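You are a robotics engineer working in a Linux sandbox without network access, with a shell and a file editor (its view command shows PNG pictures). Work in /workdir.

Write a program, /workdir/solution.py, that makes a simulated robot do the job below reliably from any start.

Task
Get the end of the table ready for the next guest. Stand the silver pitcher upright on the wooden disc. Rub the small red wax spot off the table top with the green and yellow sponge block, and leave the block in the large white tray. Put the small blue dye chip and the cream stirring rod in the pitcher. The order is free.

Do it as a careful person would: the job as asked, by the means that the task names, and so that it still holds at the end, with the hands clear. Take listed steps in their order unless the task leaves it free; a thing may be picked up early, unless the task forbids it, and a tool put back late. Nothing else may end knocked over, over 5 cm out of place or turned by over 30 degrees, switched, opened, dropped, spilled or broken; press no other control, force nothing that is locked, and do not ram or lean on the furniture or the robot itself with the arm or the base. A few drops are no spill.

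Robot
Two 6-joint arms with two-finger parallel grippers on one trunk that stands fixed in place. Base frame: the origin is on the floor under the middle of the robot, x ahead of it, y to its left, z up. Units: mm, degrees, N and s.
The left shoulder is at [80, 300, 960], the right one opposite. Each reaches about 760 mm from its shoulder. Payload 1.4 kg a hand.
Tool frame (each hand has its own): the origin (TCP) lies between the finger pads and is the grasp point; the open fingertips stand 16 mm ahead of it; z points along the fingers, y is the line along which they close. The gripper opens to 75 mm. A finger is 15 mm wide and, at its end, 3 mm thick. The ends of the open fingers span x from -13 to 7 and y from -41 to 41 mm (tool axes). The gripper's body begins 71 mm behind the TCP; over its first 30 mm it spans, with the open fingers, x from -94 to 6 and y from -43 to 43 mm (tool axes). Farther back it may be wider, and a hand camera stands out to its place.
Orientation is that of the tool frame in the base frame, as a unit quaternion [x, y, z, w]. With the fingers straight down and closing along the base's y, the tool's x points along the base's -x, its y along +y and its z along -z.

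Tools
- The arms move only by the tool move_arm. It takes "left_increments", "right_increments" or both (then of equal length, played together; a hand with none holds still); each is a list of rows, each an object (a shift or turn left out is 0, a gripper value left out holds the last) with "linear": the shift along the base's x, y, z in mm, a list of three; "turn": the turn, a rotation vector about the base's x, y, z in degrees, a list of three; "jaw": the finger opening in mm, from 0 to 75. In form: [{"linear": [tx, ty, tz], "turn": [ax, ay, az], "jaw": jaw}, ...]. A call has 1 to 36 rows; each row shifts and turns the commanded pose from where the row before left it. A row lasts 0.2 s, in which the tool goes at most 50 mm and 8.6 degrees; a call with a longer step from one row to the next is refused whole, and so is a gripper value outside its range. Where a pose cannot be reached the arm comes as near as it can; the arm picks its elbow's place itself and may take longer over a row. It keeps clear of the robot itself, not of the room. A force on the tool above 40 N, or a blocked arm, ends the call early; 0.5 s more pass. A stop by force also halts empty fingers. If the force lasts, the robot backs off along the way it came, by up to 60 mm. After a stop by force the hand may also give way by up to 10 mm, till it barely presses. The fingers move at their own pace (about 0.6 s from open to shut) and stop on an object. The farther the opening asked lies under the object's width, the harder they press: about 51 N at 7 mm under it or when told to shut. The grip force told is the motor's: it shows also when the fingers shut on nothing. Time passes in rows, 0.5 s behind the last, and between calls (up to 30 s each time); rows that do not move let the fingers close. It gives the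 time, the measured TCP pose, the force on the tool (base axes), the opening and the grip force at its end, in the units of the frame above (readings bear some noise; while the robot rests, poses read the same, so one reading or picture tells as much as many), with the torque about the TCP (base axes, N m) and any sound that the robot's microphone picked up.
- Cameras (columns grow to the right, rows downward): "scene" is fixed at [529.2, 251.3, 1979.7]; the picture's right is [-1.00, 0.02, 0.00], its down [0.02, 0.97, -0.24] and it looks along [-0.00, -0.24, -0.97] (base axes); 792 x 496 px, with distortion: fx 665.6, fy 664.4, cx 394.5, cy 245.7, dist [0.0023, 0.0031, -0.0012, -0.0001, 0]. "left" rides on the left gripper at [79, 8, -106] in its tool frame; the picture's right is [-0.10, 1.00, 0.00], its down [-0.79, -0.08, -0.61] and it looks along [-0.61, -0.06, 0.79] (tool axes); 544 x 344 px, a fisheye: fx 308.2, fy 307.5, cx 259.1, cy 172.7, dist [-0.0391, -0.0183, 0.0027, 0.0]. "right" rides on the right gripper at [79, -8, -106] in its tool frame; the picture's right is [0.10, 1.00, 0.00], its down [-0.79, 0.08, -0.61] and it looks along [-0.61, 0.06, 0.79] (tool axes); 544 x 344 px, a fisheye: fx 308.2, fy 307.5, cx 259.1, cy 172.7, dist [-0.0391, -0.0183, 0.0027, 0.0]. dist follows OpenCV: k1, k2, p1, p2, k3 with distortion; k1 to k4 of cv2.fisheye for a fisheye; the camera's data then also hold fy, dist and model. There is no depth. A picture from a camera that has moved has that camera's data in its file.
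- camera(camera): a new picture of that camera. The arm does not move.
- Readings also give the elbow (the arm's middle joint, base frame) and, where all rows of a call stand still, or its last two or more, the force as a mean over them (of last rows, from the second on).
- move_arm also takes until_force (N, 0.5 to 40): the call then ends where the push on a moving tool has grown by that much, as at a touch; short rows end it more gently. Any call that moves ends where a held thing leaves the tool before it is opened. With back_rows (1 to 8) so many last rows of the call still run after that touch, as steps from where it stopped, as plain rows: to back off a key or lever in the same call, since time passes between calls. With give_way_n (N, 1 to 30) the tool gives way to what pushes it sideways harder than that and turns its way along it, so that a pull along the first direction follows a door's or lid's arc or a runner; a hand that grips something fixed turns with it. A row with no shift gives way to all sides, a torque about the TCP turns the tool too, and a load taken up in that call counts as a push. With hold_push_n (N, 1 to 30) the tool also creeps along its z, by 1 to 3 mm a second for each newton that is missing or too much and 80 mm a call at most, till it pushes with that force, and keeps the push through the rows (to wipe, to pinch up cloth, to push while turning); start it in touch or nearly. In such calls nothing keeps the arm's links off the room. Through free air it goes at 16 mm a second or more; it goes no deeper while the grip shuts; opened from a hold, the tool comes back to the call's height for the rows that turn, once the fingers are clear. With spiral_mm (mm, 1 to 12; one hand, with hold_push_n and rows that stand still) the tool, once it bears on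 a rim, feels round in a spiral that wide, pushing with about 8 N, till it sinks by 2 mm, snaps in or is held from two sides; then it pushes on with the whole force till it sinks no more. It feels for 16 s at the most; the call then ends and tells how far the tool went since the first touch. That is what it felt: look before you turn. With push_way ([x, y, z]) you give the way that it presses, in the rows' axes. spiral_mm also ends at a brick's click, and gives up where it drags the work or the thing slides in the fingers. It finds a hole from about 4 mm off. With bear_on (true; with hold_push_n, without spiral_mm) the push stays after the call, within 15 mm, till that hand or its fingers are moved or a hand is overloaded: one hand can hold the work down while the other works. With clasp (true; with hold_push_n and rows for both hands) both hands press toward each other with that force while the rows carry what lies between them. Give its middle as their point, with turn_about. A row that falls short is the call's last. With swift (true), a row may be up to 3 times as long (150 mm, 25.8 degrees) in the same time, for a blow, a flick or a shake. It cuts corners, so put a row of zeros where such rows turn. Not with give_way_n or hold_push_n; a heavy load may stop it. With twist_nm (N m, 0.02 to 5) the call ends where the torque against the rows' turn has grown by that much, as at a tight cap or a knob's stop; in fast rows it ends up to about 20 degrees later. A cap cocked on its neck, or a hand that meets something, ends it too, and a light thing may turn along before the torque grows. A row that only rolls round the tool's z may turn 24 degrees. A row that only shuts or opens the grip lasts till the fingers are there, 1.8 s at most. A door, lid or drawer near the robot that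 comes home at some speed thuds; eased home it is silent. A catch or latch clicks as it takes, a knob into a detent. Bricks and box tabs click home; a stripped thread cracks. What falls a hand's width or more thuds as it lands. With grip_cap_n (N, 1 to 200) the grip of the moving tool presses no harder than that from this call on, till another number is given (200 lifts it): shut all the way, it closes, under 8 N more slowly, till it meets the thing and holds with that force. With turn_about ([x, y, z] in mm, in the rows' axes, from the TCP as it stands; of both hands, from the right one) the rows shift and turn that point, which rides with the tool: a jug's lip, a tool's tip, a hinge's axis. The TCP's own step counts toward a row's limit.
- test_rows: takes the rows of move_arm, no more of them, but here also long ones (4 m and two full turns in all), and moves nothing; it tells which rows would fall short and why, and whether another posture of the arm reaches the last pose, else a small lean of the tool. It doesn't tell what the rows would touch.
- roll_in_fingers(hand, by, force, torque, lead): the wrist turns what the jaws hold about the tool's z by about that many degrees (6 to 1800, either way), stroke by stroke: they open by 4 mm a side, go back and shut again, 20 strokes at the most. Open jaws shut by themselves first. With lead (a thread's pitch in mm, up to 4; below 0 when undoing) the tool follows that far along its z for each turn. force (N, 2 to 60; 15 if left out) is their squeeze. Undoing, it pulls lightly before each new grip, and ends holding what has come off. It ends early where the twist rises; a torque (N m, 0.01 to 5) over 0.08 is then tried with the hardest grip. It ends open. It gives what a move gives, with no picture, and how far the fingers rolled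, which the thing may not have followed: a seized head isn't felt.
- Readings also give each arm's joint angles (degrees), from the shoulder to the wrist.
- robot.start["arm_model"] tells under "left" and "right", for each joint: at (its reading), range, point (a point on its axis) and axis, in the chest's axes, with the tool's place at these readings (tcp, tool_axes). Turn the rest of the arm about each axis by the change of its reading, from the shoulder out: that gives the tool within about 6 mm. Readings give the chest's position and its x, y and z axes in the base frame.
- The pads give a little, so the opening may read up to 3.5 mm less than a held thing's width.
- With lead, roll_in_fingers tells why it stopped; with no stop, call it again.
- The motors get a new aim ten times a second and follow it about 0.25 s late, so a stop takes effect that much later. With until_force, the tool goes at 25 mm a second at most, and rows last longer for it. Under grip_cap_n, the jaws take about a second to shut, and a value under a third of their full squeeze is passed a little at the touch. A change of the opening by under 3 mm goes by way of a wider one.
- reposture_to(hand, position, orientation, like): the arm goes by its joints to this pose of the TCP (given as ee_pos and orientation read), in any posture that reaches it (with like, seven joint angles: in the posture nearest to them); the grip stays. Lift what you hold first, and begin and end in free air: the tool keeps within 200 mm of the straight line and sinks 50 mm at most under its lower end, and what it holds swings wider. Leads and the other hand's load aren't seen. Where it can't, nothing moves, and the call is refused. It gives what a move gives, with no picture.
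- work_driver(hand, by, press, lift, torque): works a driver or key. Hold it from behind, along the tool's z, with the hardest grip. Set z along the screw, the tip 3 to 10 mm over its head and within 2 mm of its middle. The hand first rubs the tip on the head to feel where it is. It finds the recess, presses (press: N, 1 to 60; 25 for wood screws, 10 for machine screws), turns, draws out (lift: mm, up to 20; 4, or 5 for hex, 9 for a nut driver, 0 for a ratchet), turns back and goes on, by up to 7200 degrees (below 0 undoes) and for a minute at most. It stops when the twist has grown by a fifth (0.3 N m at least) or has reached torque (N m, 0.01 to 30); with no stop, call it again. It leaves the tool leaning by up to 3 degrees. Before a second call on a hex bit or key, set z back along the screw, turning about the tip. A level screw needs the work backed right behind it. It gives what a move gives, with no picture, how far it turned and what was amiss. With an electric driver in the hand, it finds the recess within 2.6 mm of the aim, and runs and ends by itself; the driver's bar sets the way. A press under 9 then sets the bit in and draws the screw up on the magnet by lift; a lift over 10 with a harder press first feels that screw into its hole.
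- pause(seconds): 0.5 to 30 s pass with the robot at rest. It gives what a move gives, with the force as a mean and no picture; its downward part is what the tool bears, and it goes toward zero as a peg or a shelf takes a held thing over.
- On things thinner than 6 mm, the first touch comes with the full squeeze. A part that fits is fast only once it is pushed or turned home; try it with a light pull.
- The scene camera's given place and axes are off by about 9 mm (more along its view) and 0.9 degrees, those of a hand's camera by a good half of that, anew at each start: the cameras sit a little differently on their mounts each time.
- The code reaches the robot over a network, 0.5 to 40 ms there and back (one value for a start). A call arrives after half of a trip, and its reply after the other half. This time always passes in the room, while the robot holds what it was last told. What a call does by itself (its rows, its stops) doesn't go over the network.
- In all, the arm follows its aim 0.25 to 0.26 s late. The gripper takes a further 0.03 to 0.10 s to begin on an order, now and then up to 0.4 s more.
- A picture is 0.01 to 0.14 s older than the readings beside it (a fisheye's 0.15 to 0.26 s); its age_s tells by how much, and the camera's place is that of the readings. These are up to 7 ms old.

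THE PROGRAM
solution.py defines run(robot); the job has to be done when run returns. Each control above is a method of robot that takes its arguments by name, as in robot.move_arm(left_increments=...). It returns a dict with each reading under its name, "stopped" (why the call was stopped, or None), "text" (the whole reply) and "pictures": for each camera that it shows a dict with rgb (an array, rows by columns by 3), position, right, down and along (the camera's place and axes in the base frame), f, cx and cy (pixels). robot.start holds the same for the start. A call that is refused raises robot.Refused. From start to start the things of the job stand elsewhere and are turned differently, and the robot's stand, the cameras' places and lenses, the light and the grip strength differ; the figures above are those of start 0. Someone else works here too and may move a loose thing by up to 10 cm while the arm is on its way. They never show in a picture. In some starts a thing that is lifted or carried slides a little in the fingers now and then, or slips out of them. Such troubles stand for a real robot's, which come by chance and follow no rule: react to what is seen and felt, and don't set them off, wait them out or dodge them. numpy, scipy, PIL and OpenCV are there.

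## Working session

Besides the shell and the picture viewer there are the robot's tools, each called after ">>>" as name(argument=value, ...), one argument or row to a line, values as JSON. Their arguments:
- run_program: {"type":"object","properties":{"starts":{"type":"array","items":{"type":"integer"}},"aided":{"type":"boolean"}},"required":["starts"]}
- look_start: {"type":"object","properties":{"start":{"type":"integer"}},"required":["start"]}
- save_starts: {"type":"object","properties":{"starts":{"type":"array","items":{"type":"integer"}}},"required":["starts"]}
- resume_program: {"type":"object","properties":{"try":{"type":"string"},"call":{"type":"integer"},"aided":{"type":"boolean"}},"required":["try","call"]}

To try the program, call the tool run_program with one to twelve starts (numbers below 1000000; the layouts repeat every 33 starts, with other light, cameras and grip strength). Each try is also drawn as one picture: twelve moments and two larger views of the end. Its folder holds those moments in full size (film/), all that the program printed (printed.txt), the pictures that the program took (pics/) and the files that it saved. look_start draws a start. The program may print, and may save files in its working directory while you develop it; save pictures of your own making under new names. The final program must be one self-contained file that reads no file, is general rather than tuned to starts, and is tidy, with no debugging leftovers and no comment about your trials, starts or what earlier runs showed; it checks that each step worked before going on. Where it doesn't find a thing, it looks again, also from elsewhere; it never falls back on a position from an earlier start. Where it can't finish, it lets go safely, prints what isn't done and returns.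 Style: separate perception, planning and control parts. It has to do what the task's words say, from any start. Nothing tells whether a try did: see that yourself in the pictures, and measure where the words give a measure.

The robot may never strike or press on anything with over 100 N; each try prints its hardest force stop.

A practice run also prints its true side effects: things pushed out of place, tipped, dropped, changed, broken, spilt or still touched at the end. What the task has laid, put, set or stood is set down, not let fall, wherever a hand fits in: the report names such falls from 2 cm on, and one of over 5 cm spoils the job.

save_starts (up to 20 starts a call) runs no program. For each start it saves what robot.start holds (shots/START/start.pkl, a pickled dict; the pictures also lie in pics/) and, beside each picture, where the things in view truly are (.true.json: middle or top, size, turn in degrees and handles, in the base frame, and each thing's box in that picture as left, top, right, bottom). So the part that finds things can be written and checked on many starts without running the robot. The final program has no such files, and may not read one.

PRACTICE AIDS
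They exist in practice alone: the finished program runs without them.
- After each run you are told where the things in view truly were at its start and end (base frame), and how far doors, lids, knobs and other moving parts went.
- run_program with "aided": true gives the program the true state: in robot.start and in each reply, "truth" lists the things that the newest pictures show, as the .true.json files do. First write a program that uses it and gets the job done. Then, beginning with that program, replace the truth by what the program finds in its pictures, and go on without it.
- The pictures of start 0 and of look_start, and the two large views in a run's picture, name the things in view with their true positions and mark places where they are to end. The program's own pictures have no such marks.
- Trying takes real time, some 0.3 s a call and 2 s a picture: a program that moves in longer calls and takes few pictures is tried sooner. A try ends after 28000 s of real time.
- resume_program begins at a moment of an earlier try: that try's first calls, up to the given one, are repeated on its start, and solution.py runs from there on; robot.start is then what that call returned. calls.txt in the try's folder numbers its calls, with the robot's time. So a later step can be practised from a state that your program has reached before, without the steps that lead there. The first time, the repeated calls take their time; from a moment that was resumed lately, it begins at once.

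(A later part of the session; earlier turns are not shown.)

View /workdir/view/t.png

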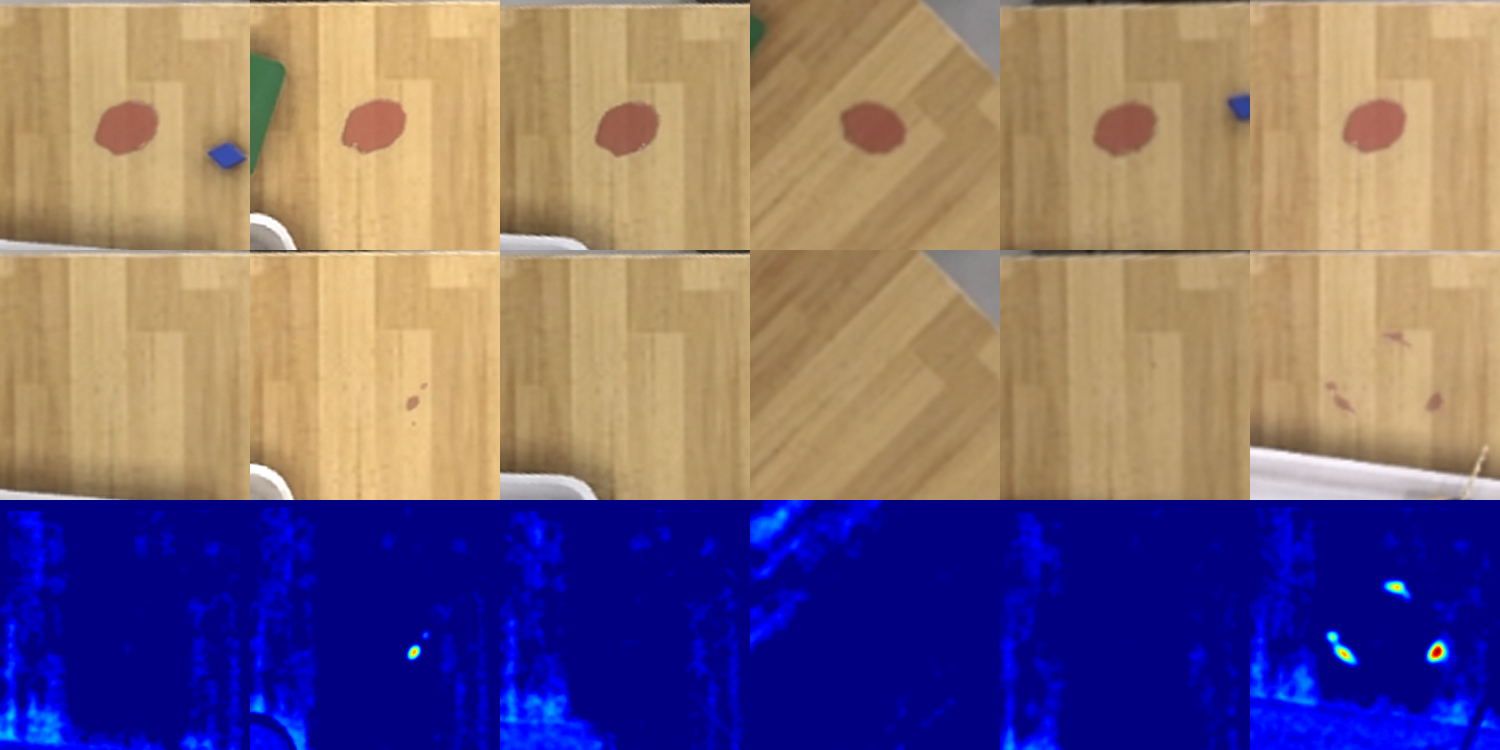

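```bash
cd /workdir; wc -l parts/*; cat parts/p6_arms.py
```

```text
   270 parts/p0_base.py
   342 parts/p1_see.py
   244 parts/p2_fit.py
   385 parts/p3_world.py
   189 parts/p4_space.py
   637 parts/p5_plan.py
   136 parts/p6_arms.py
   300 parts/p7_job.py
  2503 total


# ======================================================================================
# Control: moving an arm
# ======================================================================================

class Trouble(Exception):
    """A step did not go as planned."""


# The longest row, in mm and degrees, at each pace.
QUICK, STEADY, GENTLE = (32.0, 7.0), (16.0, 4.0), (7.0, 2.0)
MOST_ROWS = 36

# The joints' stiffness in N m a degree, and how many degrees friction lets them trail.
STIFFNESS = np.radians([80, 80, 80, 10, 10, 10])
STICTION = np.array([0.16, 0.58, 0.5, 0.38, 0.33, 0.27])


class Arm:
    """One arm.  Its joints are soft, so they are aimed beyond where they should be by what friction and
    the load take, and by a bounded trim that is learnt from where they come to rest."""

    def __init__(self, robot, world, hand):
        self.robot, self.world, self.hand = robot, world, hand
        self.aim, self.wanted = world.told[hand], world.joints[hand]
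        self.lead, self.trim, self.load_trim = np.zeros(6), np.zeros(6), None
        self.force, self.lever = np.zeros(3), np.zeros(3)

    def send(self, rows, **options):
        for first in range(0, len(rows), MOST_ROWS):
            try:
                reply = self.robot.move_arm(**{self.hand + "_increments": rows[first:first + MOST_ROWS]}, **options)
            except self.robot.Refused as refusal:
                raise Trouble(f"a move was refused: {refusal}")
            self.world.read(reply)
            if reply["stopped"]:
                self.wanted, self.lead = self.world.joints[self.hand], np.zeros(6)
                self.aim = tool_pose(self.hand, self.aimed_joints(self.wanted))
                raise Trouble(f"the {self.hand} arm was stopped: {reply['stopped']}")
            if self.has_lost_its_load() and not any("jaw" in row for row in rows):
                raise Trouble(f"the {self.world.held(self.hand)} has slipped out of the fingers")

    def has_lost_its_load(self):
        load = self.world.held(self.hand)
        return load is not None and self.world.opening(self.hand) < HOLDS[load].widths[0]

    def aimed_joints(self, joints):
        """What the joints must be told for them to stand at some readings."""
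        tool, points, axes = arm_chain(self.hand, joints)
        torque = (np.cross(place(tool, self.lever[None]) - points, self.force / 1000) * axes).sum(-1)
        aimed = joints + self.lead + self.trim + torque / STIFFNESS + (0 if self.load_trim is None else self.load_trim)
        return np.clip(aimed, np.maximum(JOINT_LOW, [-180, -180, STRAIGHT_ELBOW + 6, -180, -180, -180]), JOINT_HIGH)

    def rows_to(self, aim, pace=(45.0, 8.0)):
        shift, angle = gap_between(self.aim, aim)
        poses = between(self.aim, aim, np.linspace(0, 1, int(max(shift / pace[0], angle / pace[1])) + 2))
        self.aim = aim
        return [{"linear": (b - a)[:3, 3].tolist(), "turn": to_rotvec(b[:3, :3] @ a[:3, :3].T).tolist()}
                for a, b in zip(poses, poses[1:])]

    def paced(self, postures, pace):
        """A posture for each row of a move through some postures, easing in and out."""
        corners = np.vstack([self.wanted, postures])
        if np.isnan(corners).any():
            raise Trouble(f"a pose is out of the {self.hand} arm's reach")
        dense = np.vstack([corners[:1]] + [np.linspace(a, b, int(np.abs(b - a).max() * 3) + 2)[1:]
                                           for a, b in zip(corners, corners[1:])])
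        poses = tool_pose(self.hand, dense)
        shift, angle = gap_between(poses[:-1], poses[1:])
        spent = np.append(0, np.cumsum(np.maximum(shift / pace[0], angle / pace[1]) + 1e-9))
        count = int(spent[-1] + 1.8)
        steps = np.minimum(np.minimum(np.arange(1, count + 1), np.arange(count, 0, -1)) / 2, 1)
        return np.stack([np.interp(np.cumsum(steps) * spent[-1] / steps.sum(), spent, column) for column in dense.T], 1)

    def follow(self, postures, pace, learn=0.4):
        """Moves through postures and comes to rest; a share of the error that is left goes into the trim."""
        rows = []
        for joints in self.paced(postures, pace):
            self.lead = np.clip(self.lead + 4 * (joints - self.wanted), -STICTION, STICTION)
            self.wanted = joints
            rows += self.rows_to(tool_pose(self.hand, self.aimed_joints(joints)))
        self.send(rows + [{}, {}])
        error = learn * (self.wanted - self.world.joints[self.hand])
        if self.load_trim is None:
            self.trim = np.clip(self.trim + error, -2, 2)
        else:
            self.load_trim = np.clip(self.load_trim + error, -4, 4)
        self.wanted = self.world.joints[self.hand]

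    def line_to(self, target):
        """The postures on a straight move of the tool."""
        tool = self.world.tool(self.hand)
        shift, angle = gap_between(tool, target)
        joints = self.world.joints_to(self.hand, between(tool, target, np.linspace(0, 1, int(max(shift, 4 * angle) / 10) + 2)))
        return joints[1:] + np.nan_to_num(self.world.joints[self.hand] - joints[0])

    def move(self, target, pace=STEADY, within=None, learn=0.4):
        """Moves the tool in a straight line, and then corrects its place till it is within so many mm."""
        self.follow(self.line_to(target), pace, learn)
        for _ in range(3 if within else 0):
            shift, angle = gap_between(self.world.tool(self.hand), target)
            if shift < within and angle < 1.2:
                break
            self.follow(self.line_to(target), GENTLE, learn=0.6)

    def travel(self, goal, short=0.0):
        """Goes by a free way to a posture, or stops so many mm short of it."""
        world, hand = self.world, self.hand
        space = Space(world, hand, without=world.riding_with(hand))
        route = None if np.isnan(goal).any() else space.route(self.wanted, goal)
        if route is None:
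            raise Trouble(f"the {hand} arm has no free way")
        beyond = np.flatnonzero(gap_between(tool_pose(hand, route), tool_pose(hand, goal))[0] >= short)
        if len(beyond):
            self.follow(route[:beyond[-1] + 1], QUICK if world.held(hand) is None else STEADY)

    def exert(self, force, lever=(0, 0, 0)):
        """From now on the tool pushes with a force, which acts at a point of its frame."""
        self.force, self.lever, self.load_trim = np.array(force, float), np.array(lever, float), np.zeros(6)

    def rows_to_rest(self):
        """Rows that take away what was aimed beyond the joints' friction, so that they do not creep on."""
        self.lead = np.zeros(6)
        return self.rows_to(tool_pose(self.hand, self.aimed_joints(self.wanted)), GENTLE)

    def relax(self):
        """Eases off till the tool pushes on nothing."""
        self.force, self.load_trim = np.zeros(3), None
        self.send(self.rows_to_rest() + [{}, {}])
        self.wanted = self.world.joints[self.hand]

    def set_jaws(self, opening, squeeze=200):
        """Opens or shuts the fingers, and tells the opening that they came to."""
        self.send(self.rows_to_rest() + [{"jaw": float(opening)}, {}, {}], grip_cap_n=squeeze)
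        return self.world.opening(self.hand)
```

```bash
cd /workdir; cat parts/p7_job.py
```

```text
# ======================================================================================
# The job
# ======================================================================================

THINGS = ("tray", "pitcher", "disc", "jar", "sponge", "chip", "rod")
IN_HAND_SIGMA = {"pitcher": (2, 2, 2, 1.5, 1.5, 2), "rod": (3, 3, 3, 4, 4, 4)}
MOST_STEPS = 26


class Moved(Trouble):
    """A thing is not where it was last seen."""


def has_moved(thing, before, after):
    shift, angle = gap_between(before, after)
    return shift > 15 or thing in ("pitcher", "rod") and angle > 15


def parked(hand):
    return joints_for(hand, aimed_tool(hand, [300, 450 * SIDE[hand], 1100], 25))


class Job:
    """Looks, takes the step that the strategy chooses, and looks again, till nothing is left to do."""

    def __init__(self, robot):
        self.robot, self.world = robot, World(robot.start)
        self.arms = {hand: Arm(robot, self.world, hand) for hand in SIDE}
        self.failures, self.doubted = [], set()

    def planner(self):
        return Strategy(self.world, self.failures)

    def run(self):
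        """Tells what is left undone."""
        self.prepare()
        for _ in range(MOST_STEPS):
            step = self.planner().next_step()
            if not step.hand:
                break
            self.attempt(step)
        if self.planner().tray_back(last=True).hand:
            self.attempt(self.planner().tray_back(last=True))
        return self.planner().undone()

    def attempt(self, step):
        try:
            self.carry_out(step)
        except Trouble as trouble:
            print(f"With the {step.thing}: {trouble}.")
            if not isinstance(trouble, Moved):
                self.failures.append(step)
            self.recover(step.hand)
        self.park(step.hand)
        self.survey()

    # ---- looking

    def view(self, camera):
        """A new picture, placed by the present estimate."""
        return self.world.view(camera, self.robot.camera(camera=camera)["pictures"][camera])

    def look(self, camera):
        """A new picture that has refined the estimate."""
        return self.world.track(self.view(camera))

    def prepare(self):
        """Gets the arms out of the scene camera's way, finds the things, and matches each arm with them."""
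        world = self.world
        for hand, arm in self.arms.items():
            world.fit_mount(hand, self.robot.start["pictures"][hand])
            rise = arm.line_to(shifted(world.tool(hand), (990 - world.tool(hand)[2, 3]) * UP))
            arm.follow(np.vstack([rise[leeway(rise) > 2], parked(hand)]), QUICK)
        for _ in range(3):
            view = self.view("scene")
            if world.search(view, "table"):
                break
        else:
            raise Trouble("the table is not to be seen")
        for thing in THINGS:
            world.search(view, thing)
        world.check_wax(world.track(view))
        for hand in SIDE:
            for posture in self.planner().lookouts(hand)[:2]:
                self.arms[hand].travel(posture)
                self.look(hand)
            self.park(hand)
        self.survey()

    def survey(self):
        """Finds every thing anew with the scene camera, and what it does not show with the hands' cameras."""
        world, view = self.world, self.look("scene")
        for thing in THINGS:
            gone = not world.search(view, thing) and world.is_absent(view, thing)
            if gone and thing not in ("tray", "disc", *world.holders):
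                world.forget(thing)
        world.check_wax(view)
        for hand in SIDE:
            for posture in self.planner().lookouts(hand) if self.missing() else ():
                if self.missing():
                    self.seek(hand, posture)
            self.park(hand)

    def missing(self):
        return [thing for thing in THINGS if thing not in self.world.anchors and thing != "jar"] + \
            ["wax"] * (self.world.spot is None)

    def seek(self, hand, posture):
        try:
            self.arms[hand].travel(posture)
        except Trouble:
            return
        for camera in (hand, "scene"):
            view = self.look(camera)
            for thing in self.missing():
                self.world.check_wax(view) if thing == "wax" else self.world.search(view, thing)

    def notice_moves(self, hand, target):
        """Looks with a hand's camera and the scene's, and follows what has been moved.

        Tells which things have moved, and whether the target seems gone without showing elsewhere."""
        def seems_gone(name):
            return any(world.is_absent(view, name) for view in views) and \
                not any(world.is_present(view, name) for view in views)

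        world, before = self.world, self.world.poses()
        views = [self.look(hand), self.look("scene")]
        standing_free = [thing for thing in THINGS if thing in before and thing not in world.holders]
        if target in standing_free:
            world.refit(views[0], target)
        lost = [thing for thing in standing_free
                if seems_gone(thing) and not any(world.search(view, thing) for view in views[::-1])]
        return [thing for thing in standing_free if has_moved(thing, before[thing], world.pose(thing))], target in lost

    def confirm(self, hand, thing):
        """Makes sure that a thing is still in its place, and that nothing has been put in the way to it."""
        moved, lost = self.notice_moves(hand, thing)
        if moved:
            raise Moved(f"the {moved[0]} has been moved")
        if lost and thing not in self.doubted:
            self.doubted.add(thing)
            raise Moved(f"the {thing} does not show in its place")

    # ---- handling

    def park(self, hand):
        if np.abs(self.world.joints[hand] - parked(hand)).max() > 4:
            self.arms[hand].travel(parked(hand))

    def carry_out(self, step):
        self.approach(step)
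        if step.thing == "tray":
            self.slide_tray(step)
            return
        self.pick_up(step)
        if len(step.stations) > 1:
            self.wipe(step.hand)
        self.put_down(step.hand, step.stations[-1])

    def approach(self, step):
        """Brings the open fingers around a thing, looking twice on the way."""
        def target(back):
            return world.pose(thing) @ step.grip @ frame((0, 0, -back))

        world, thing, hand, arm = self.world, step.thing, step.hand, self.arms[step.hand]
        arm.set_jaws(HOLDS[thing].before)
        arm.travel(self.planner().viewpoint(hand, target(0)))
        self.confirm(hand, thing)
        arm.travel(world.joints_to(hand, target(STAND_OFF)))
        self.confirm(hand, thing)
        arm.move(target(STAND_OFF / 2), GENTLE, within=2.5)
        arm.move(target(0), GENTLE, within=2)
        self.doubted.discard(thing)

    def pick_up(self, step):
        world, thing, hand = self.world, step.thing, step.hand
        arm, hold = self.arms[hand], HOLDS[thing]
        if not hold.widths[0] < arm.set_jaws(0, hold.squeeze) < hold.widths[1]:
            raise Trouble("the grip missed")
        lifted = self.planner().lifted(hand, thing, step.tip) @ step.grip
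        world.put(thing, world.pose(thing), IN_HAND_SIGMA.get(thing, resting(3, 3)), hand)
        if thing == "pitcher":
            arm.exert(9.81 * PITCHER_MASS * UP, world.anchors["pitcher"][:3] @ [0, 0, 50, 1])
        arm.move(lifted, GENTLE, within=5)
        if world.is_tracked(thing):
            self.look(hand)

    def tool_for(self, hand, station, pose):
        """The tool's pose that brings its load to a pose of a station."""
        world = self.world
        grip = np.eye(4) if station.of_tool else inverse(world.pose(world.held(hand))) @ world.tool(hand)
        return world.pose(station.base) @ pose @ grip

    def bring(self, hand, station):
        """Brings a hand's load to the entry of the best goal, also if things have been moved meanwhile."""
        world, arm = self.world, self.arms[hand]
        for _ in range(4):
            choice = self.planner().goal_for_load(hand, station)
            if choice is None:
                raise Trouble("no place for it is in reach")
            entry, goal = station.entries[choice], station.goals[choice]
            for short in (130, 0) if station.base != "table" else (0,):
                arm.travel(world.joints_to(hand, self.tool_for(hand, station, entry)), short)
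                moved, lost = self.notice_moves(hand, station.base)
                if lost and station.base not in self.doubted:
                    self.doubted.add(station.base)
                    raise Moved(f"the {station.base} does not show in its place")
                if moved:
                    break
            else:
                arm.move(self.tool_for(hand, station, entry), GENTLE, within=2.5)
                return entry, goal
        raise Trouble("things do not stay in their places")

    def put_down(self, hand, station):
        world, arm, thing = self.world, self.arms[hand], self.world.held(hand)
        entry, goal = self.bring(hand, station)
        arm.move(self.tool_for(hand, station, between(entry, goal, [0.7])[0]), GENTLE, within=2.5)
        arm.move(self.tool_for(hand, station, goal), GENTLE, learn=0)
        arm.relax()
        arm.set_jaws(HOLDS[thing].after)
        if station.of_tool:
            world.put(thing, world.pose("pitcher"), resting(3, 3), "pitcher")
            arm.move(self.tool_for(hand, station, entry), GENTLE)
        else:
            world.put(thing, world.pose(station.base) @ goal, resting(6, 6), "pitcher" if station.base == "pitcher" else None)
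            arm.move(world.tool(hand) @ BACKED_OFF, GENTLE)
        if station.base == "pitcher":
            world.search_pitcher(self.look(hand), thing)

    def wipe(self, hand):
        """Presses the sponge on the wax and rubs in circles."""
        world, arm = self.world, self.arms[hand]
        station = self.planner().wax_station()
        down = self.tool_for(hand, station, self.bring(hand, station)[1])
        room = self.planner().room_around("sponge", shifted(world.pose("sponge"), down[:3, 3] - world.tool(hand)[:3, 3]))
        arm.move(down, GENTLE, learn=0)
        arm.exert(-5 * UP)
        turns = np.radians(np.arange(0, 1801, 30))
        radii = np.clip(room - 10, 6, 26) * np.minimum(1, np.minimum(0.4 + turns / 25, np.minimum(turns, turns[::-1])))
        strokes = np.stack([radii * np.cos(turns), radii * np.sin(turns), 0 * turns], 1)
        arm.follow(world.joints_to(hand, frame(down[:3, 3] + strokes, down[:3, :3])), STEADY, learn=0)
        world.rubbings += 1
        arm.relax()
        arm.move(shifted(down, 30 * UP))

    def slide_tray(self, step):
        """Slides the tray over the table, with its wall loose between the fingers."""
        world, hand, arm, station = self.world, step.hand, self.arms[step.hand], step.stations[0]
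        if world.tray_home is None:
            world.tray_home = inverse(world.pose("table")) @ world.pose("tray")
        arm.set_jaws(straddling_opening(step.grip), HOLDS["tray"].squeeze)
        for thing in set(self.planner().load("tray")) - set(world.holders):
            world.put(thing, world.pose(thing), resting(3, 3), hand if thing == "tray" else "tray")
        arm.exert((0, 0, 0))
        arm.move(self.tool_for(hand, station, station.goals[step.choices[0]]), GENTLE, within=15, learn=0.7)
        arm.relax()
        arm.set_jaws(HOLDS["tray"].after)
        world.let_go("tray", resting(10, 5))
        arm.move(world.tool(hand) @ BACKED_OFF, GENTLE)

    # ---- after trouble

    def recover(self, hand):
        """Sets down what a hand still holds, and draws the hand clear."""
        world, arm, thing = self.world, self.arms[hand], self.world.held(hand)
        if thing and thing != "tray" and not arm.has_lost_its_load():
            try:
                arm.move(shifted(world.tool(hand), 15 * UP), GENTLE)
                return self.put_down(hand, self.planner().table_station(thing))
            except Trouble as trouble:
                print(f"In setting the {thing} down: {trouble}.")
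        if world.held(hand):
            self.release(hand)
        arm.set_jaws(max(world.opening(hand), 40))
        arm.move(self.planner().way_out(hand), GENTLE)

    def release(self, hand):
        """Lowers a load on the spot if it is still in the fingers, and takes it to stand there."""
        world, arm, thing = self.world, self.arms[hand], self.world.held(hand)
        try:
            if not arm.has_lost_its_load():
                lowest = place(world.pose(thing), BODIES[thing][:, :3])[:, 2].min()
                arm.move(shifted(world.tool(hand), (world.support_z(world.pose(thing)[:3, 3]) - lowest) * UP), GENTLE)
        except Trouble as trouble:
            print(f"In lowering the {thing}: {trouble}.")
        world.let_go(thing, resting(20, 20))
        arm.relax()
        arm.set_jaws(HOLDS[thing].after)


def run(robot):
    job = Job(robot)
    try:
        undone = job.run()
    except Trouble as trouble:
        undone = [str(trouble)] + (job.planner().undone() if "table" in job.world.anchors else [])
    print("Not done: " + "; ".join(undone) + "." if undone else "The job is done.")
```

```bash
cd /workdir; cat parts/p3_world.py
```

```text
# What a picture is worth: how far off each group of numbers may be at first (shifts in mm, turns in degrees).
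SCENE_SIGMA = (14, 14, 14, 0.7, 0.7, 0.8)
JOINT_SIGMA = (0.6, 2.0, 2.5, 2.5, 1.6, 3.0)
BASE_SIGMA = (4, 4, 2, 0.3, 0.3, 0.3)
MOUNT_SIGMA = (4, 4, 4, 0.4, 0.4, 0.4)
WOBBLE_SIGMA = (1.6, 1.6, 1.6, 0.4, 0.4, 0.4)
SLIDE_SIGMA = (8, 8, 8, 6, 6, 6)

# The joints' play in degrees, and how far they bend per N m; the links' masses in kg.
JOINT_PLAY = np.array([0.2, 0.1, 0.1, 0.2, 0.2, 0.44])
JOINT_GIVE = np.array([0.0, 0.07, 0.05, 0.9, 1.1, 2.0])
LINK_MASSES = (1.3, 0.9, 0.45, 0.35, 0.6)
PITCHER_MASS = 0.3


def resting(shift, yaw):
    """The uncertainty of a thing that stands on a known level."""
    return shift, shift, 0.3, 0.05, 0.05, yaw


def arm_spheres(hand, joints):
    """Centres and radii of spheres that cover an arm from its shoulder to its wrist."""
    points = arm_chain(hand, joints)[1]
    shares = np.linspace(0, 1, 7)[:, None]
    links = [points[..., None, i, :] * (1 - shares) + points[..., None, i + 1, :] * shares for i in (1, 2)]
    return (np.concatenate(links + [points[..., 3:5, :]], -2),
            np.concatenate([np.full(7, 48.0), np.linspace(60, 40, 7), [42.0, 42.0]]))


class World:
    """What is known of the cameras, the arms and the things; every picture refines all of it."""

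    def __init__(self, readings):
        self.belief = Belief()
        self.belief.reset("scene", SCENE_SIGMA)
        for hand in SIDE:
            for group, sigma in (("joints", JOINT_SIGMA), ("base", BASE_SIGMA), ("mount", MOUNT_SIGMA),
                                 ("wobble", WOBBLE_SIGMA)):
                self.belief.reset((hand, group), sigma)
        self.anchors, self.holders, self.joints = {}, {}, {}
        self.spot = self.wax = self.tray_home = None
        self.seen_inside, self.rubbings = set(), 0
        self.random = np.random.default_rng(0)
        self.play = {hand: np.zeros(6) for hand in SIDE}
        self.read(readings)
        self.mounts = {hand: inverse(self.told[hand]) @ View(readings["pictures"][hand]).given for hand in SIDE}

    # ---- the arms

    def read(self, readings):
        """Takes in a reply of the robot."""
        self.readings = readings
        self.told = {hand: frame(readings[hand + "_ee_pos"],
                                 Rotation.from_quat(readings[hand + "_orientation"]).as_matrix()) for hand in SIDE}
        for hand in SIDE:
            joints = np.delete(readings[hand + "_joint angles"], 2)
            step = joints - self.joints.get(hand, joints)
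            self.joints[hand] = joints
            self.play[hand] = np.clip(self.play[hand] + step, -JOINT_PLAY, JOINT_PLAY)
            kept = np.exp(-np.abs(step).max() / 25)
            self.belief.fade((hand, "wobble"), kept, WOBBLE_SIGMA)

    def opening(self, hand):
        return self.readings[hand + "_opening"]

    def force(self, hand):
        return np.array(self.readings[hand + "_force"])

    def bending(self, hand, joints):
        """How far the arm's weight and its load bend the joints beyond their readings."""
        tool, points, axes = arm_chain(hand, joints)
        middles = [(points[..., i, :] + points[..., i + 1, :]) / 2 for i in (1, 2, 3, 4)]
        loads = list(zip(LINK_MASSES, middles + [place(tool, np.array([[-40.0, 0, -90]]))[..., 0, :]], range(1, 6)))
        if self.holders.get("pitcher") == hand:
            loads.append((PITCHER_MASS, (tool @ self.anchors["pitcher"])[..., :3, :] @ [0, 0, 50, 1], 5))
        torque = 0
        for mass, middle, last in loads:
            moment = (np.cross(middle[..., None, :] - points, -9.81e-3 * mass * UP) * axes).sum(-1)
            torque = torque + moment * (np.arange(6) <= last)
        return JOINT_GIVE * torque

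    def arm_frame(self, hand, state=None):
        base = frame(arm_base(hand))
        return base @ nudge(self.belief.get((hand, "base"), state)) @ inverse(base)

    def tool_at(self, hand, joints, state=None):
        """The tool's true pose at some joint readings."""
        true = joints + self.bending(hand, joints) + self.belief.get((hand, "joints"), state)
        return self.arm_frame(hand, state) @ tool_pose(hand, true)

    def rough_joints(self, hand, pose):
        """The joint readings for a true pose of the tool if nothing bent; NaN where it is out of reach."""
        return joints_for(hand, inverse(self.arm_frame(hand)) @ pose) - self.belief.get((hand, "joints"))

    def joints_to(self, hand, pose):
        """The joint readings at which the tool truly has a pose."""
        joints = self.rough_joints(hand, pose)
        return joints - self.bending(hand, joints)

    def tool(self, hand, state=None):
        """The tool's true pose now."""
        return self.tool_at(hand, self.joints[hand] - self.play[hand], state) @ \
            nudge(self.belief.get((hand, "wobble"), state))

    # ---- the things

    def pose(self, thing, state=None):
        """Where a thing, or a hand's tool, is."""
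        if thing in SIDE:
            return self.tool(thing, state)
        pose = self.anchors[thing] @ nudge(self.belief.get(thing, state))
        return self.pose(self.holders[thing], state) @ pose if thing in self.holders else pose

    def poses(self):
        return {thing: self.pose(thing) for thing in self.anchors}

    def put(self, thing, pose, sigma, holder=None):
        """Starts a thing's estimate anew, standing somewhere or riding with a hand or another thing."""
        self.forget(thing)
        self.anchors[thing] = inverse(self.pose(holder)) @ pose if holder else pose
        self.belief.reset(thing, sigma)
        if holder:
            self.holders[thing] = holder

    def forget(self, thing):
        self.anchors.pop(thing, None)
        self.holders.pop(thing, None)

    def let_go(self, thing, sigma):
        """Takes a thing to stand on whatever is under it, and so all that only rode with it in the tray."""
        poses = {name: self.pose(name) for name in [thing] + self.riding_with(thing) * (thing == "tray")}
        for name, pose in poses.items():
            if name == thing or self.holders[name] == "tray":
                self.forget(name)
                z = TABLE_Z if name == "tray" else self.support_z(pose[:3, 3])
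                self.put(name, standing(*pose[:2, 3], z, yaw_of(pose)), sigma, "tray" if name == "jar" else None)

    def held(self, hand):
        return next((thing for thing, holder in self.holders.items() if holder == hand), None)

    def riding_with(self, carrier):
        """All the things that move with a hand or a thing."""
        riders = [thing for thing, holder in self.holders.items() if holder == carrier]
        return riders + [thing for rider in riders for thing in self.riding_with(rider)]

    def support_z(self, point):
        """The height of what a thing would stand on at a place."""
        if "tray" in self.anchors and in_tray(self.pose("tray"), point):
            return TABLE_Z + TRAY_FLOOR
        if "disc" in self.anchors and np.linalg.norm(point[:2] - self.pose("disc")[:2, 3]) < DISC_RADIUS:
            return TABLE_Z + DISC_HEIGHT
        return TABLE_Z

    # ---- the pictures

    def camera_pose(self, camera, view, state=None):
        if camera == "scene":
            return view.given @ nudge(self.belief.get("scene", state))
        return self.tool(camera, state) @ self.mounts[camera] @ nudge(self.belief.get((camera, "mount"), state))

    def view(self, camera, picture):
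        """A picture placed by the present estimate, with the robot marked in it."""
        view = View(picture)
        view.camera, view.support = camera, {}
        view.pose = self.camera_pose(camera, view)
        for hand in SIDE if camera == "scene" else [camera]:
            tool, margin = self.tool(hand), 4
            for side in (1, -1):
                points = finger_points(self.opening(hand), side)
                view.hide(place(tool, points[points[:, 2] >= -10]), margin - 1)
                view.hide(place(tool, points[points[:, 2] <= -10]), margin)
            view.hide(place(tool, box((-94, 6), (-62, 62), (-62, -70))), margin)
            if camera == "scene":
                view.hide(place(tool, np.vstack([PALM, MOTORS])), margin)
                view.hide(place(tool, CAMERA_ARM), margin)
                centres, radii = arm_spheres(hand, self.joints[hand])
                discs = centres[:, None] + radii[:, None, None] * circle(1.0, 0, 12)
                for pair in zip(discs, discs[1:]):
                    view.hide(np.vstack(pair), margin)
        if camera != "scene":
            view.hidden[int(0.885 * len(view.hidden)):] = 1
            view.hidden[view.rgb.max(2) < 4] = 1
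        return view

    def relative_poses(self, view, names, state=None):
        """Where some things or hands are in a camera's frame."""
        to_camera = inverse(self.camera_pose(view.camera, view, state))
        return {name: to_camera @ self.pose(name, state) for name in set(names)}

    def fit(self, view, expected, state, reach):
        """Fits the belief to edges that are sought ever closer to the outlines expected of a state."""
        def misfits(states):
            relative = self.relative_poses(view, [e.thing for e in edges], states)
            return np.concatenate([e.misfit(relative[e.thing]) for e in edges], -1)

        for share in (1, 0.6, 0.35, 0.2, 0):
            view.pose = self.camera_pose(view.camera, view, state)
            edges = [outline.seek(int(max(3, share * reach[outline.thing]))) for outline in expected(state)]
            if not sum(len(e.points) for e in edges):
                break
            state, covariance = self.belief.solve(misfits, state, np.concatenate([e.width for e in edges]),
                                                  np.concatenate([e.weight for e in edges]))
        else:
            self.belief.mean, self.belief.covariance = state, covariance
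        view.pose = self.camera_pose(view.camera, view)

    def fit_mount(self, hand, picture):
        """Finds how a hand's camera sits on its mount, from the open fingers in its picture."""
        view = self.view(hand, picture)
        for reach in (28, 10):
            self.fit(view, lambda state: [finger_outline(view, hand, self.tool(hand, state))], self.belief.mean,
                     {hand: reach})

    def fit_things(self, view, things):
        """Fits the belief to the outlines of some things."""
        def expected(state):
            return outlines(view, {thing: self.pose(thing, state) for thing in self.anchors}, things)

        def score(states):
            relative = self.relative_poses(view, [o.thing for o in first], states)
            return sum(o.likeness(relative[o.thing]) for o in first)

        view.pose = self.camera_pose(view.camera, view)
        first, state = expected(self.belief.mean), self.belief.mean
        doubt = {thing: self.doubt_in_pixels(view, thing) for thing in things}
        if first and max(doubt[o.thing] for o in first) > 12:
            state = self.belief.most_likely(score, self.random)
        self.fit(view, expected, state, {thing: min(doubt[thing], 16) for thing in things})
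        view.support = self.support(view)

    def is_tracked(self, thing):
        """Glass, a squeezed sponge, and what is half hidden in the fingers or the pitcher show no sure outline."""
        return thing != "jar" and (thing not in self.holders or self.holders[thing] in SIDE and thing in ("pitcher", "rod"))

    def track(self, view):
        """Refines the belief by a picture; view.support tells how much of each outline was found."""
        things = [thing for thing in self.anchors if self.is_tracked(thing)]
        for thing in things:
            creep = (0.5, 0.5, 0, 0, 0, 0.1 if thing in ("table", "tray") else 0.5)
            self.belief.loosen(thing, np.divide(SLIDE_SIGMA, 7) if thing in self.holders else creep)
        before = self.belief.mean, self.belief.covariance
        self.fit_things(view, things)
        if view.camera in SIDE and self.agreement(view) < 0.5:
            self.belief.mean, self.belief.covariance = before[0], before[1].copy()
            self.belief.loosen((view.camera, "wobble"), np.multiply(WOBBLE_SIGMA, 4))
            self.fit_things(view, things)
        present = [thing for thing in things if not self.is_absent(view, thing)]
        if present != things:
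            self.belief.mean, self.belief.covariance = before
            self.fit_things(view, present)
        if self.held(view.camera) in things:
            self.refit(view, self.held(view.camera))
        return view

    def doubt_in_pixels(self, view, thing):
        """How far from its expected place in a picture a thing's outline may show."""
        corners = np.vstack(list(PIECES[thing].values())) if thing != "table" else box((0, 300), (-200, 200), (0,))
        corners = corners[np.linspace(0, len(corners) - 1, 8).astype(int)]
        ahead = unit(place(self.pose(thing), corners) - view.position) @ view.pose[:3, 2] > 0.5
        spread = self.belief.spread(lambda state: view.lens(place(self.relative_poses(view, [thing], state)[thing],
                                                                  corners)))
        return max(6, 3 * np.median(spread.max(1)[ahead])) if ahead.any() else 6

    def support(self, view):
        """For each thing: how many points of its outline fit the picture, and how many should show."""
        counts, relative = {}, self.relative_poses(view, self.anchors)
        for outline in outlines(view, self.poses(), self.anchors):
            fitting = np.abs(outline.seek(4).misfit(relative[outline.thing])) < 1 + 1.5 * outline.noise
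            counts[outline.thing] = counts.get(outline.thing, 0) + np.array([fitting.sum(), outline.expected])
        return counts

    @staticmethod
    def agreement(view):
        fitting, expected = sum(view.support.values(), np.array([1, 1]))
        return fitting / expected

    @staticmethod
    def fitting_share(view, thing):
        fitting, expected = view.support.get(thing, (0, 0))
        return fitting / (expected + 2)

    @staticmethod
    def is_absent(view, thing):
        fitting, expected = view.support.get(thing, (0, 0))
        return expected >= 8 and fitting < 0.35 * expected

    @staticmethod
    def is_present(view, thing):
        fitting, expected = view.support.get(thing, (0, 0))
        return fitting >= 8 and fitting >= 0.5 * expected

    def find(self, view, thing):
        """Where a search of a whole picture finds a thing, or None."""
        if thing == "table":
            return find_table(view)
        if thing == "jar":
            return find_jar(view, self.pose("tray")) if "tray" in self.anchors else None
        if thing in ("tray", "disc", "rod"):
            return {"tray": find_tray, "disc": find_disc, "rod": find_rod}[thing](view, self.pose("table"))
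        finder = {"pitcher": find_pitcher, "sponge": find_sponge, "chip": find_chip}[thing]
        return finder(view, self.pose("table"), self.support_z)

    def start_anew(self, view, thing, found):
        """Starts a thing's estimate from where a search has found it in a picture."""
        if thing == "jar":
            return self.put(thing, found, resting(4, 1), "tray")
        if thing == "tray" and thing in self.anchors and abs(wrap(yaw_of(found) - yaw_of(self.pose(thing)))) > 90:
            found = found @ standing(0, 0, 0, 180)
        self.put(thing, found, resting(200, 60))
        ends = np.array([[-1, 0, 0], [1, 0, 0]]) * {"table": 250, "tray": 180, "chip": 20}.get(thing, 80)
        pixels = view.pixels(place(found, ends))
        width = np.full(4, 6 * view.focal[0] / np.linalg.norm(found[:3, 3] - view.position))

        def misfits(states):
            return (view.lens(place(self.relative_poses(view, [thing], states)[thing], ends)) - pixels).reshape(-1, 4)

        self.belief.mean, self.belief.covariance = self.belief.solve(misfits, self.belief.mean, width, 1.0)

    def fits_better(self, view, thing, change, least):
        """Changes a thing's estimate and fits it to a picture; undoes both unless so much of its outline then fits."""
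        saved = copy.deepcopy((self.belief, self.anchors, self.holders, view.pose, view.support))
        change()
        self.fit_things(view, [thing])
        if self.fitting_share(view, thing) > least:
            return True
        self.belief, self.anchors, self.holders, view.pose, view.support = saved
        return False

    def refit(self, view, thing):
        """Follows a thing that has shifted a little, on the table or in the fingers."""
        share, sigma = self.fitting_share(view, thing), SLIDE_SIGMA if thing in self.holders else (12, 12, 0, 0, 0, 12)
        return thing in view.support and share < 0.7 and \
            self.fits_better(view, thing, lambda: self.belief.loosen(thing, sigma), max(share + 0.2, 0.5))

    def search(self, view, thing):
        """Searches a tracked picture for a thing, and takes the place found if its outline fits better there.

        Tells whether the picture shows the thing at all."""
        if thing in ("chip", "rod") and self.search_pitcher(view, thing) or thing == "disc" and self.covers_disc(view):
            return True
        found, share = self.find(view, thing), self.fitting_share(view, thing)
        if found is None:
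            return self.is_present(view, thing)
        if thing not in self.anchors or thing == "jar":
            self.start_anew(view, thing, found)
            return True
        if share > 0.8 and thing not in self.holders:
            return True
        least = max(share + 0.1, 0.4 if self.is_absent(view, thing) and thing not in self.holders else 0.6)
        return self.fits_better(view, thing, lambda: self.start_anew(view, thing, found), least) or \
            flat_distance(found, self.pose(thing)) < 15 or self.is_present(view, thing)

    def covers_disc(self, view):
        """Whether the pitcher stands on the disc and hides it."""
        return {"pitcher", "disc"} <= set(self.anchors) and "pitcher" not in self.holders and \
            flat_distance(self.pose("pitcher"), self.pose("disc")) < DISC_RADIUS and not self.is_absent(view, "pitcher")

    def search_pitcher(self, view, thing):
        """Whether a picture shows the chip or the rod inside the pitcher; if so, it is taken to be there."""
        if "pitcher" not in self.anchors:
            return False
        pitcher = self.pose("pitcher")
        found = find_leaning_rod(view, pitcher) if thing == "rod" else pitcher if shows_chip_inside(view, pitcher) else None
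        if found is not None:
            self.put(thing, found, resting(3, 3), "pitcher")
            self.seen_inside.add(thing)
        return found is not None

    def has_wax(self):
        return self.wax is not None and len(self.wax) > 0

    def check_wax(self, view):
        """Finds the wax spot; once it is known, finds what is left of it whenever a picture shows all of its place."""
        table = self.pose("table")
        if self.spot is None:
            found = find_wax(view, table)
            self.spot = self.wax = None if found is None else place(inverse(table), found)
            return
        spot, poses = place(table, self.spot), self.poses()
        if unobstructed(view, np.vstack([spot, 1.3 * spot - 0.3 * spot.mean(0)]), ("table", "table"), poses).mean() > 0.98:
            left = [patch for patch in red_patches(view, table, spot.mean(0))
                    if unobstructed(view, patch, ("table", "table"), poses).mean() > 0.5]
            self.wax = place(inverse(table), max(left, key=len, default=np.zeros((0, 3))))
```

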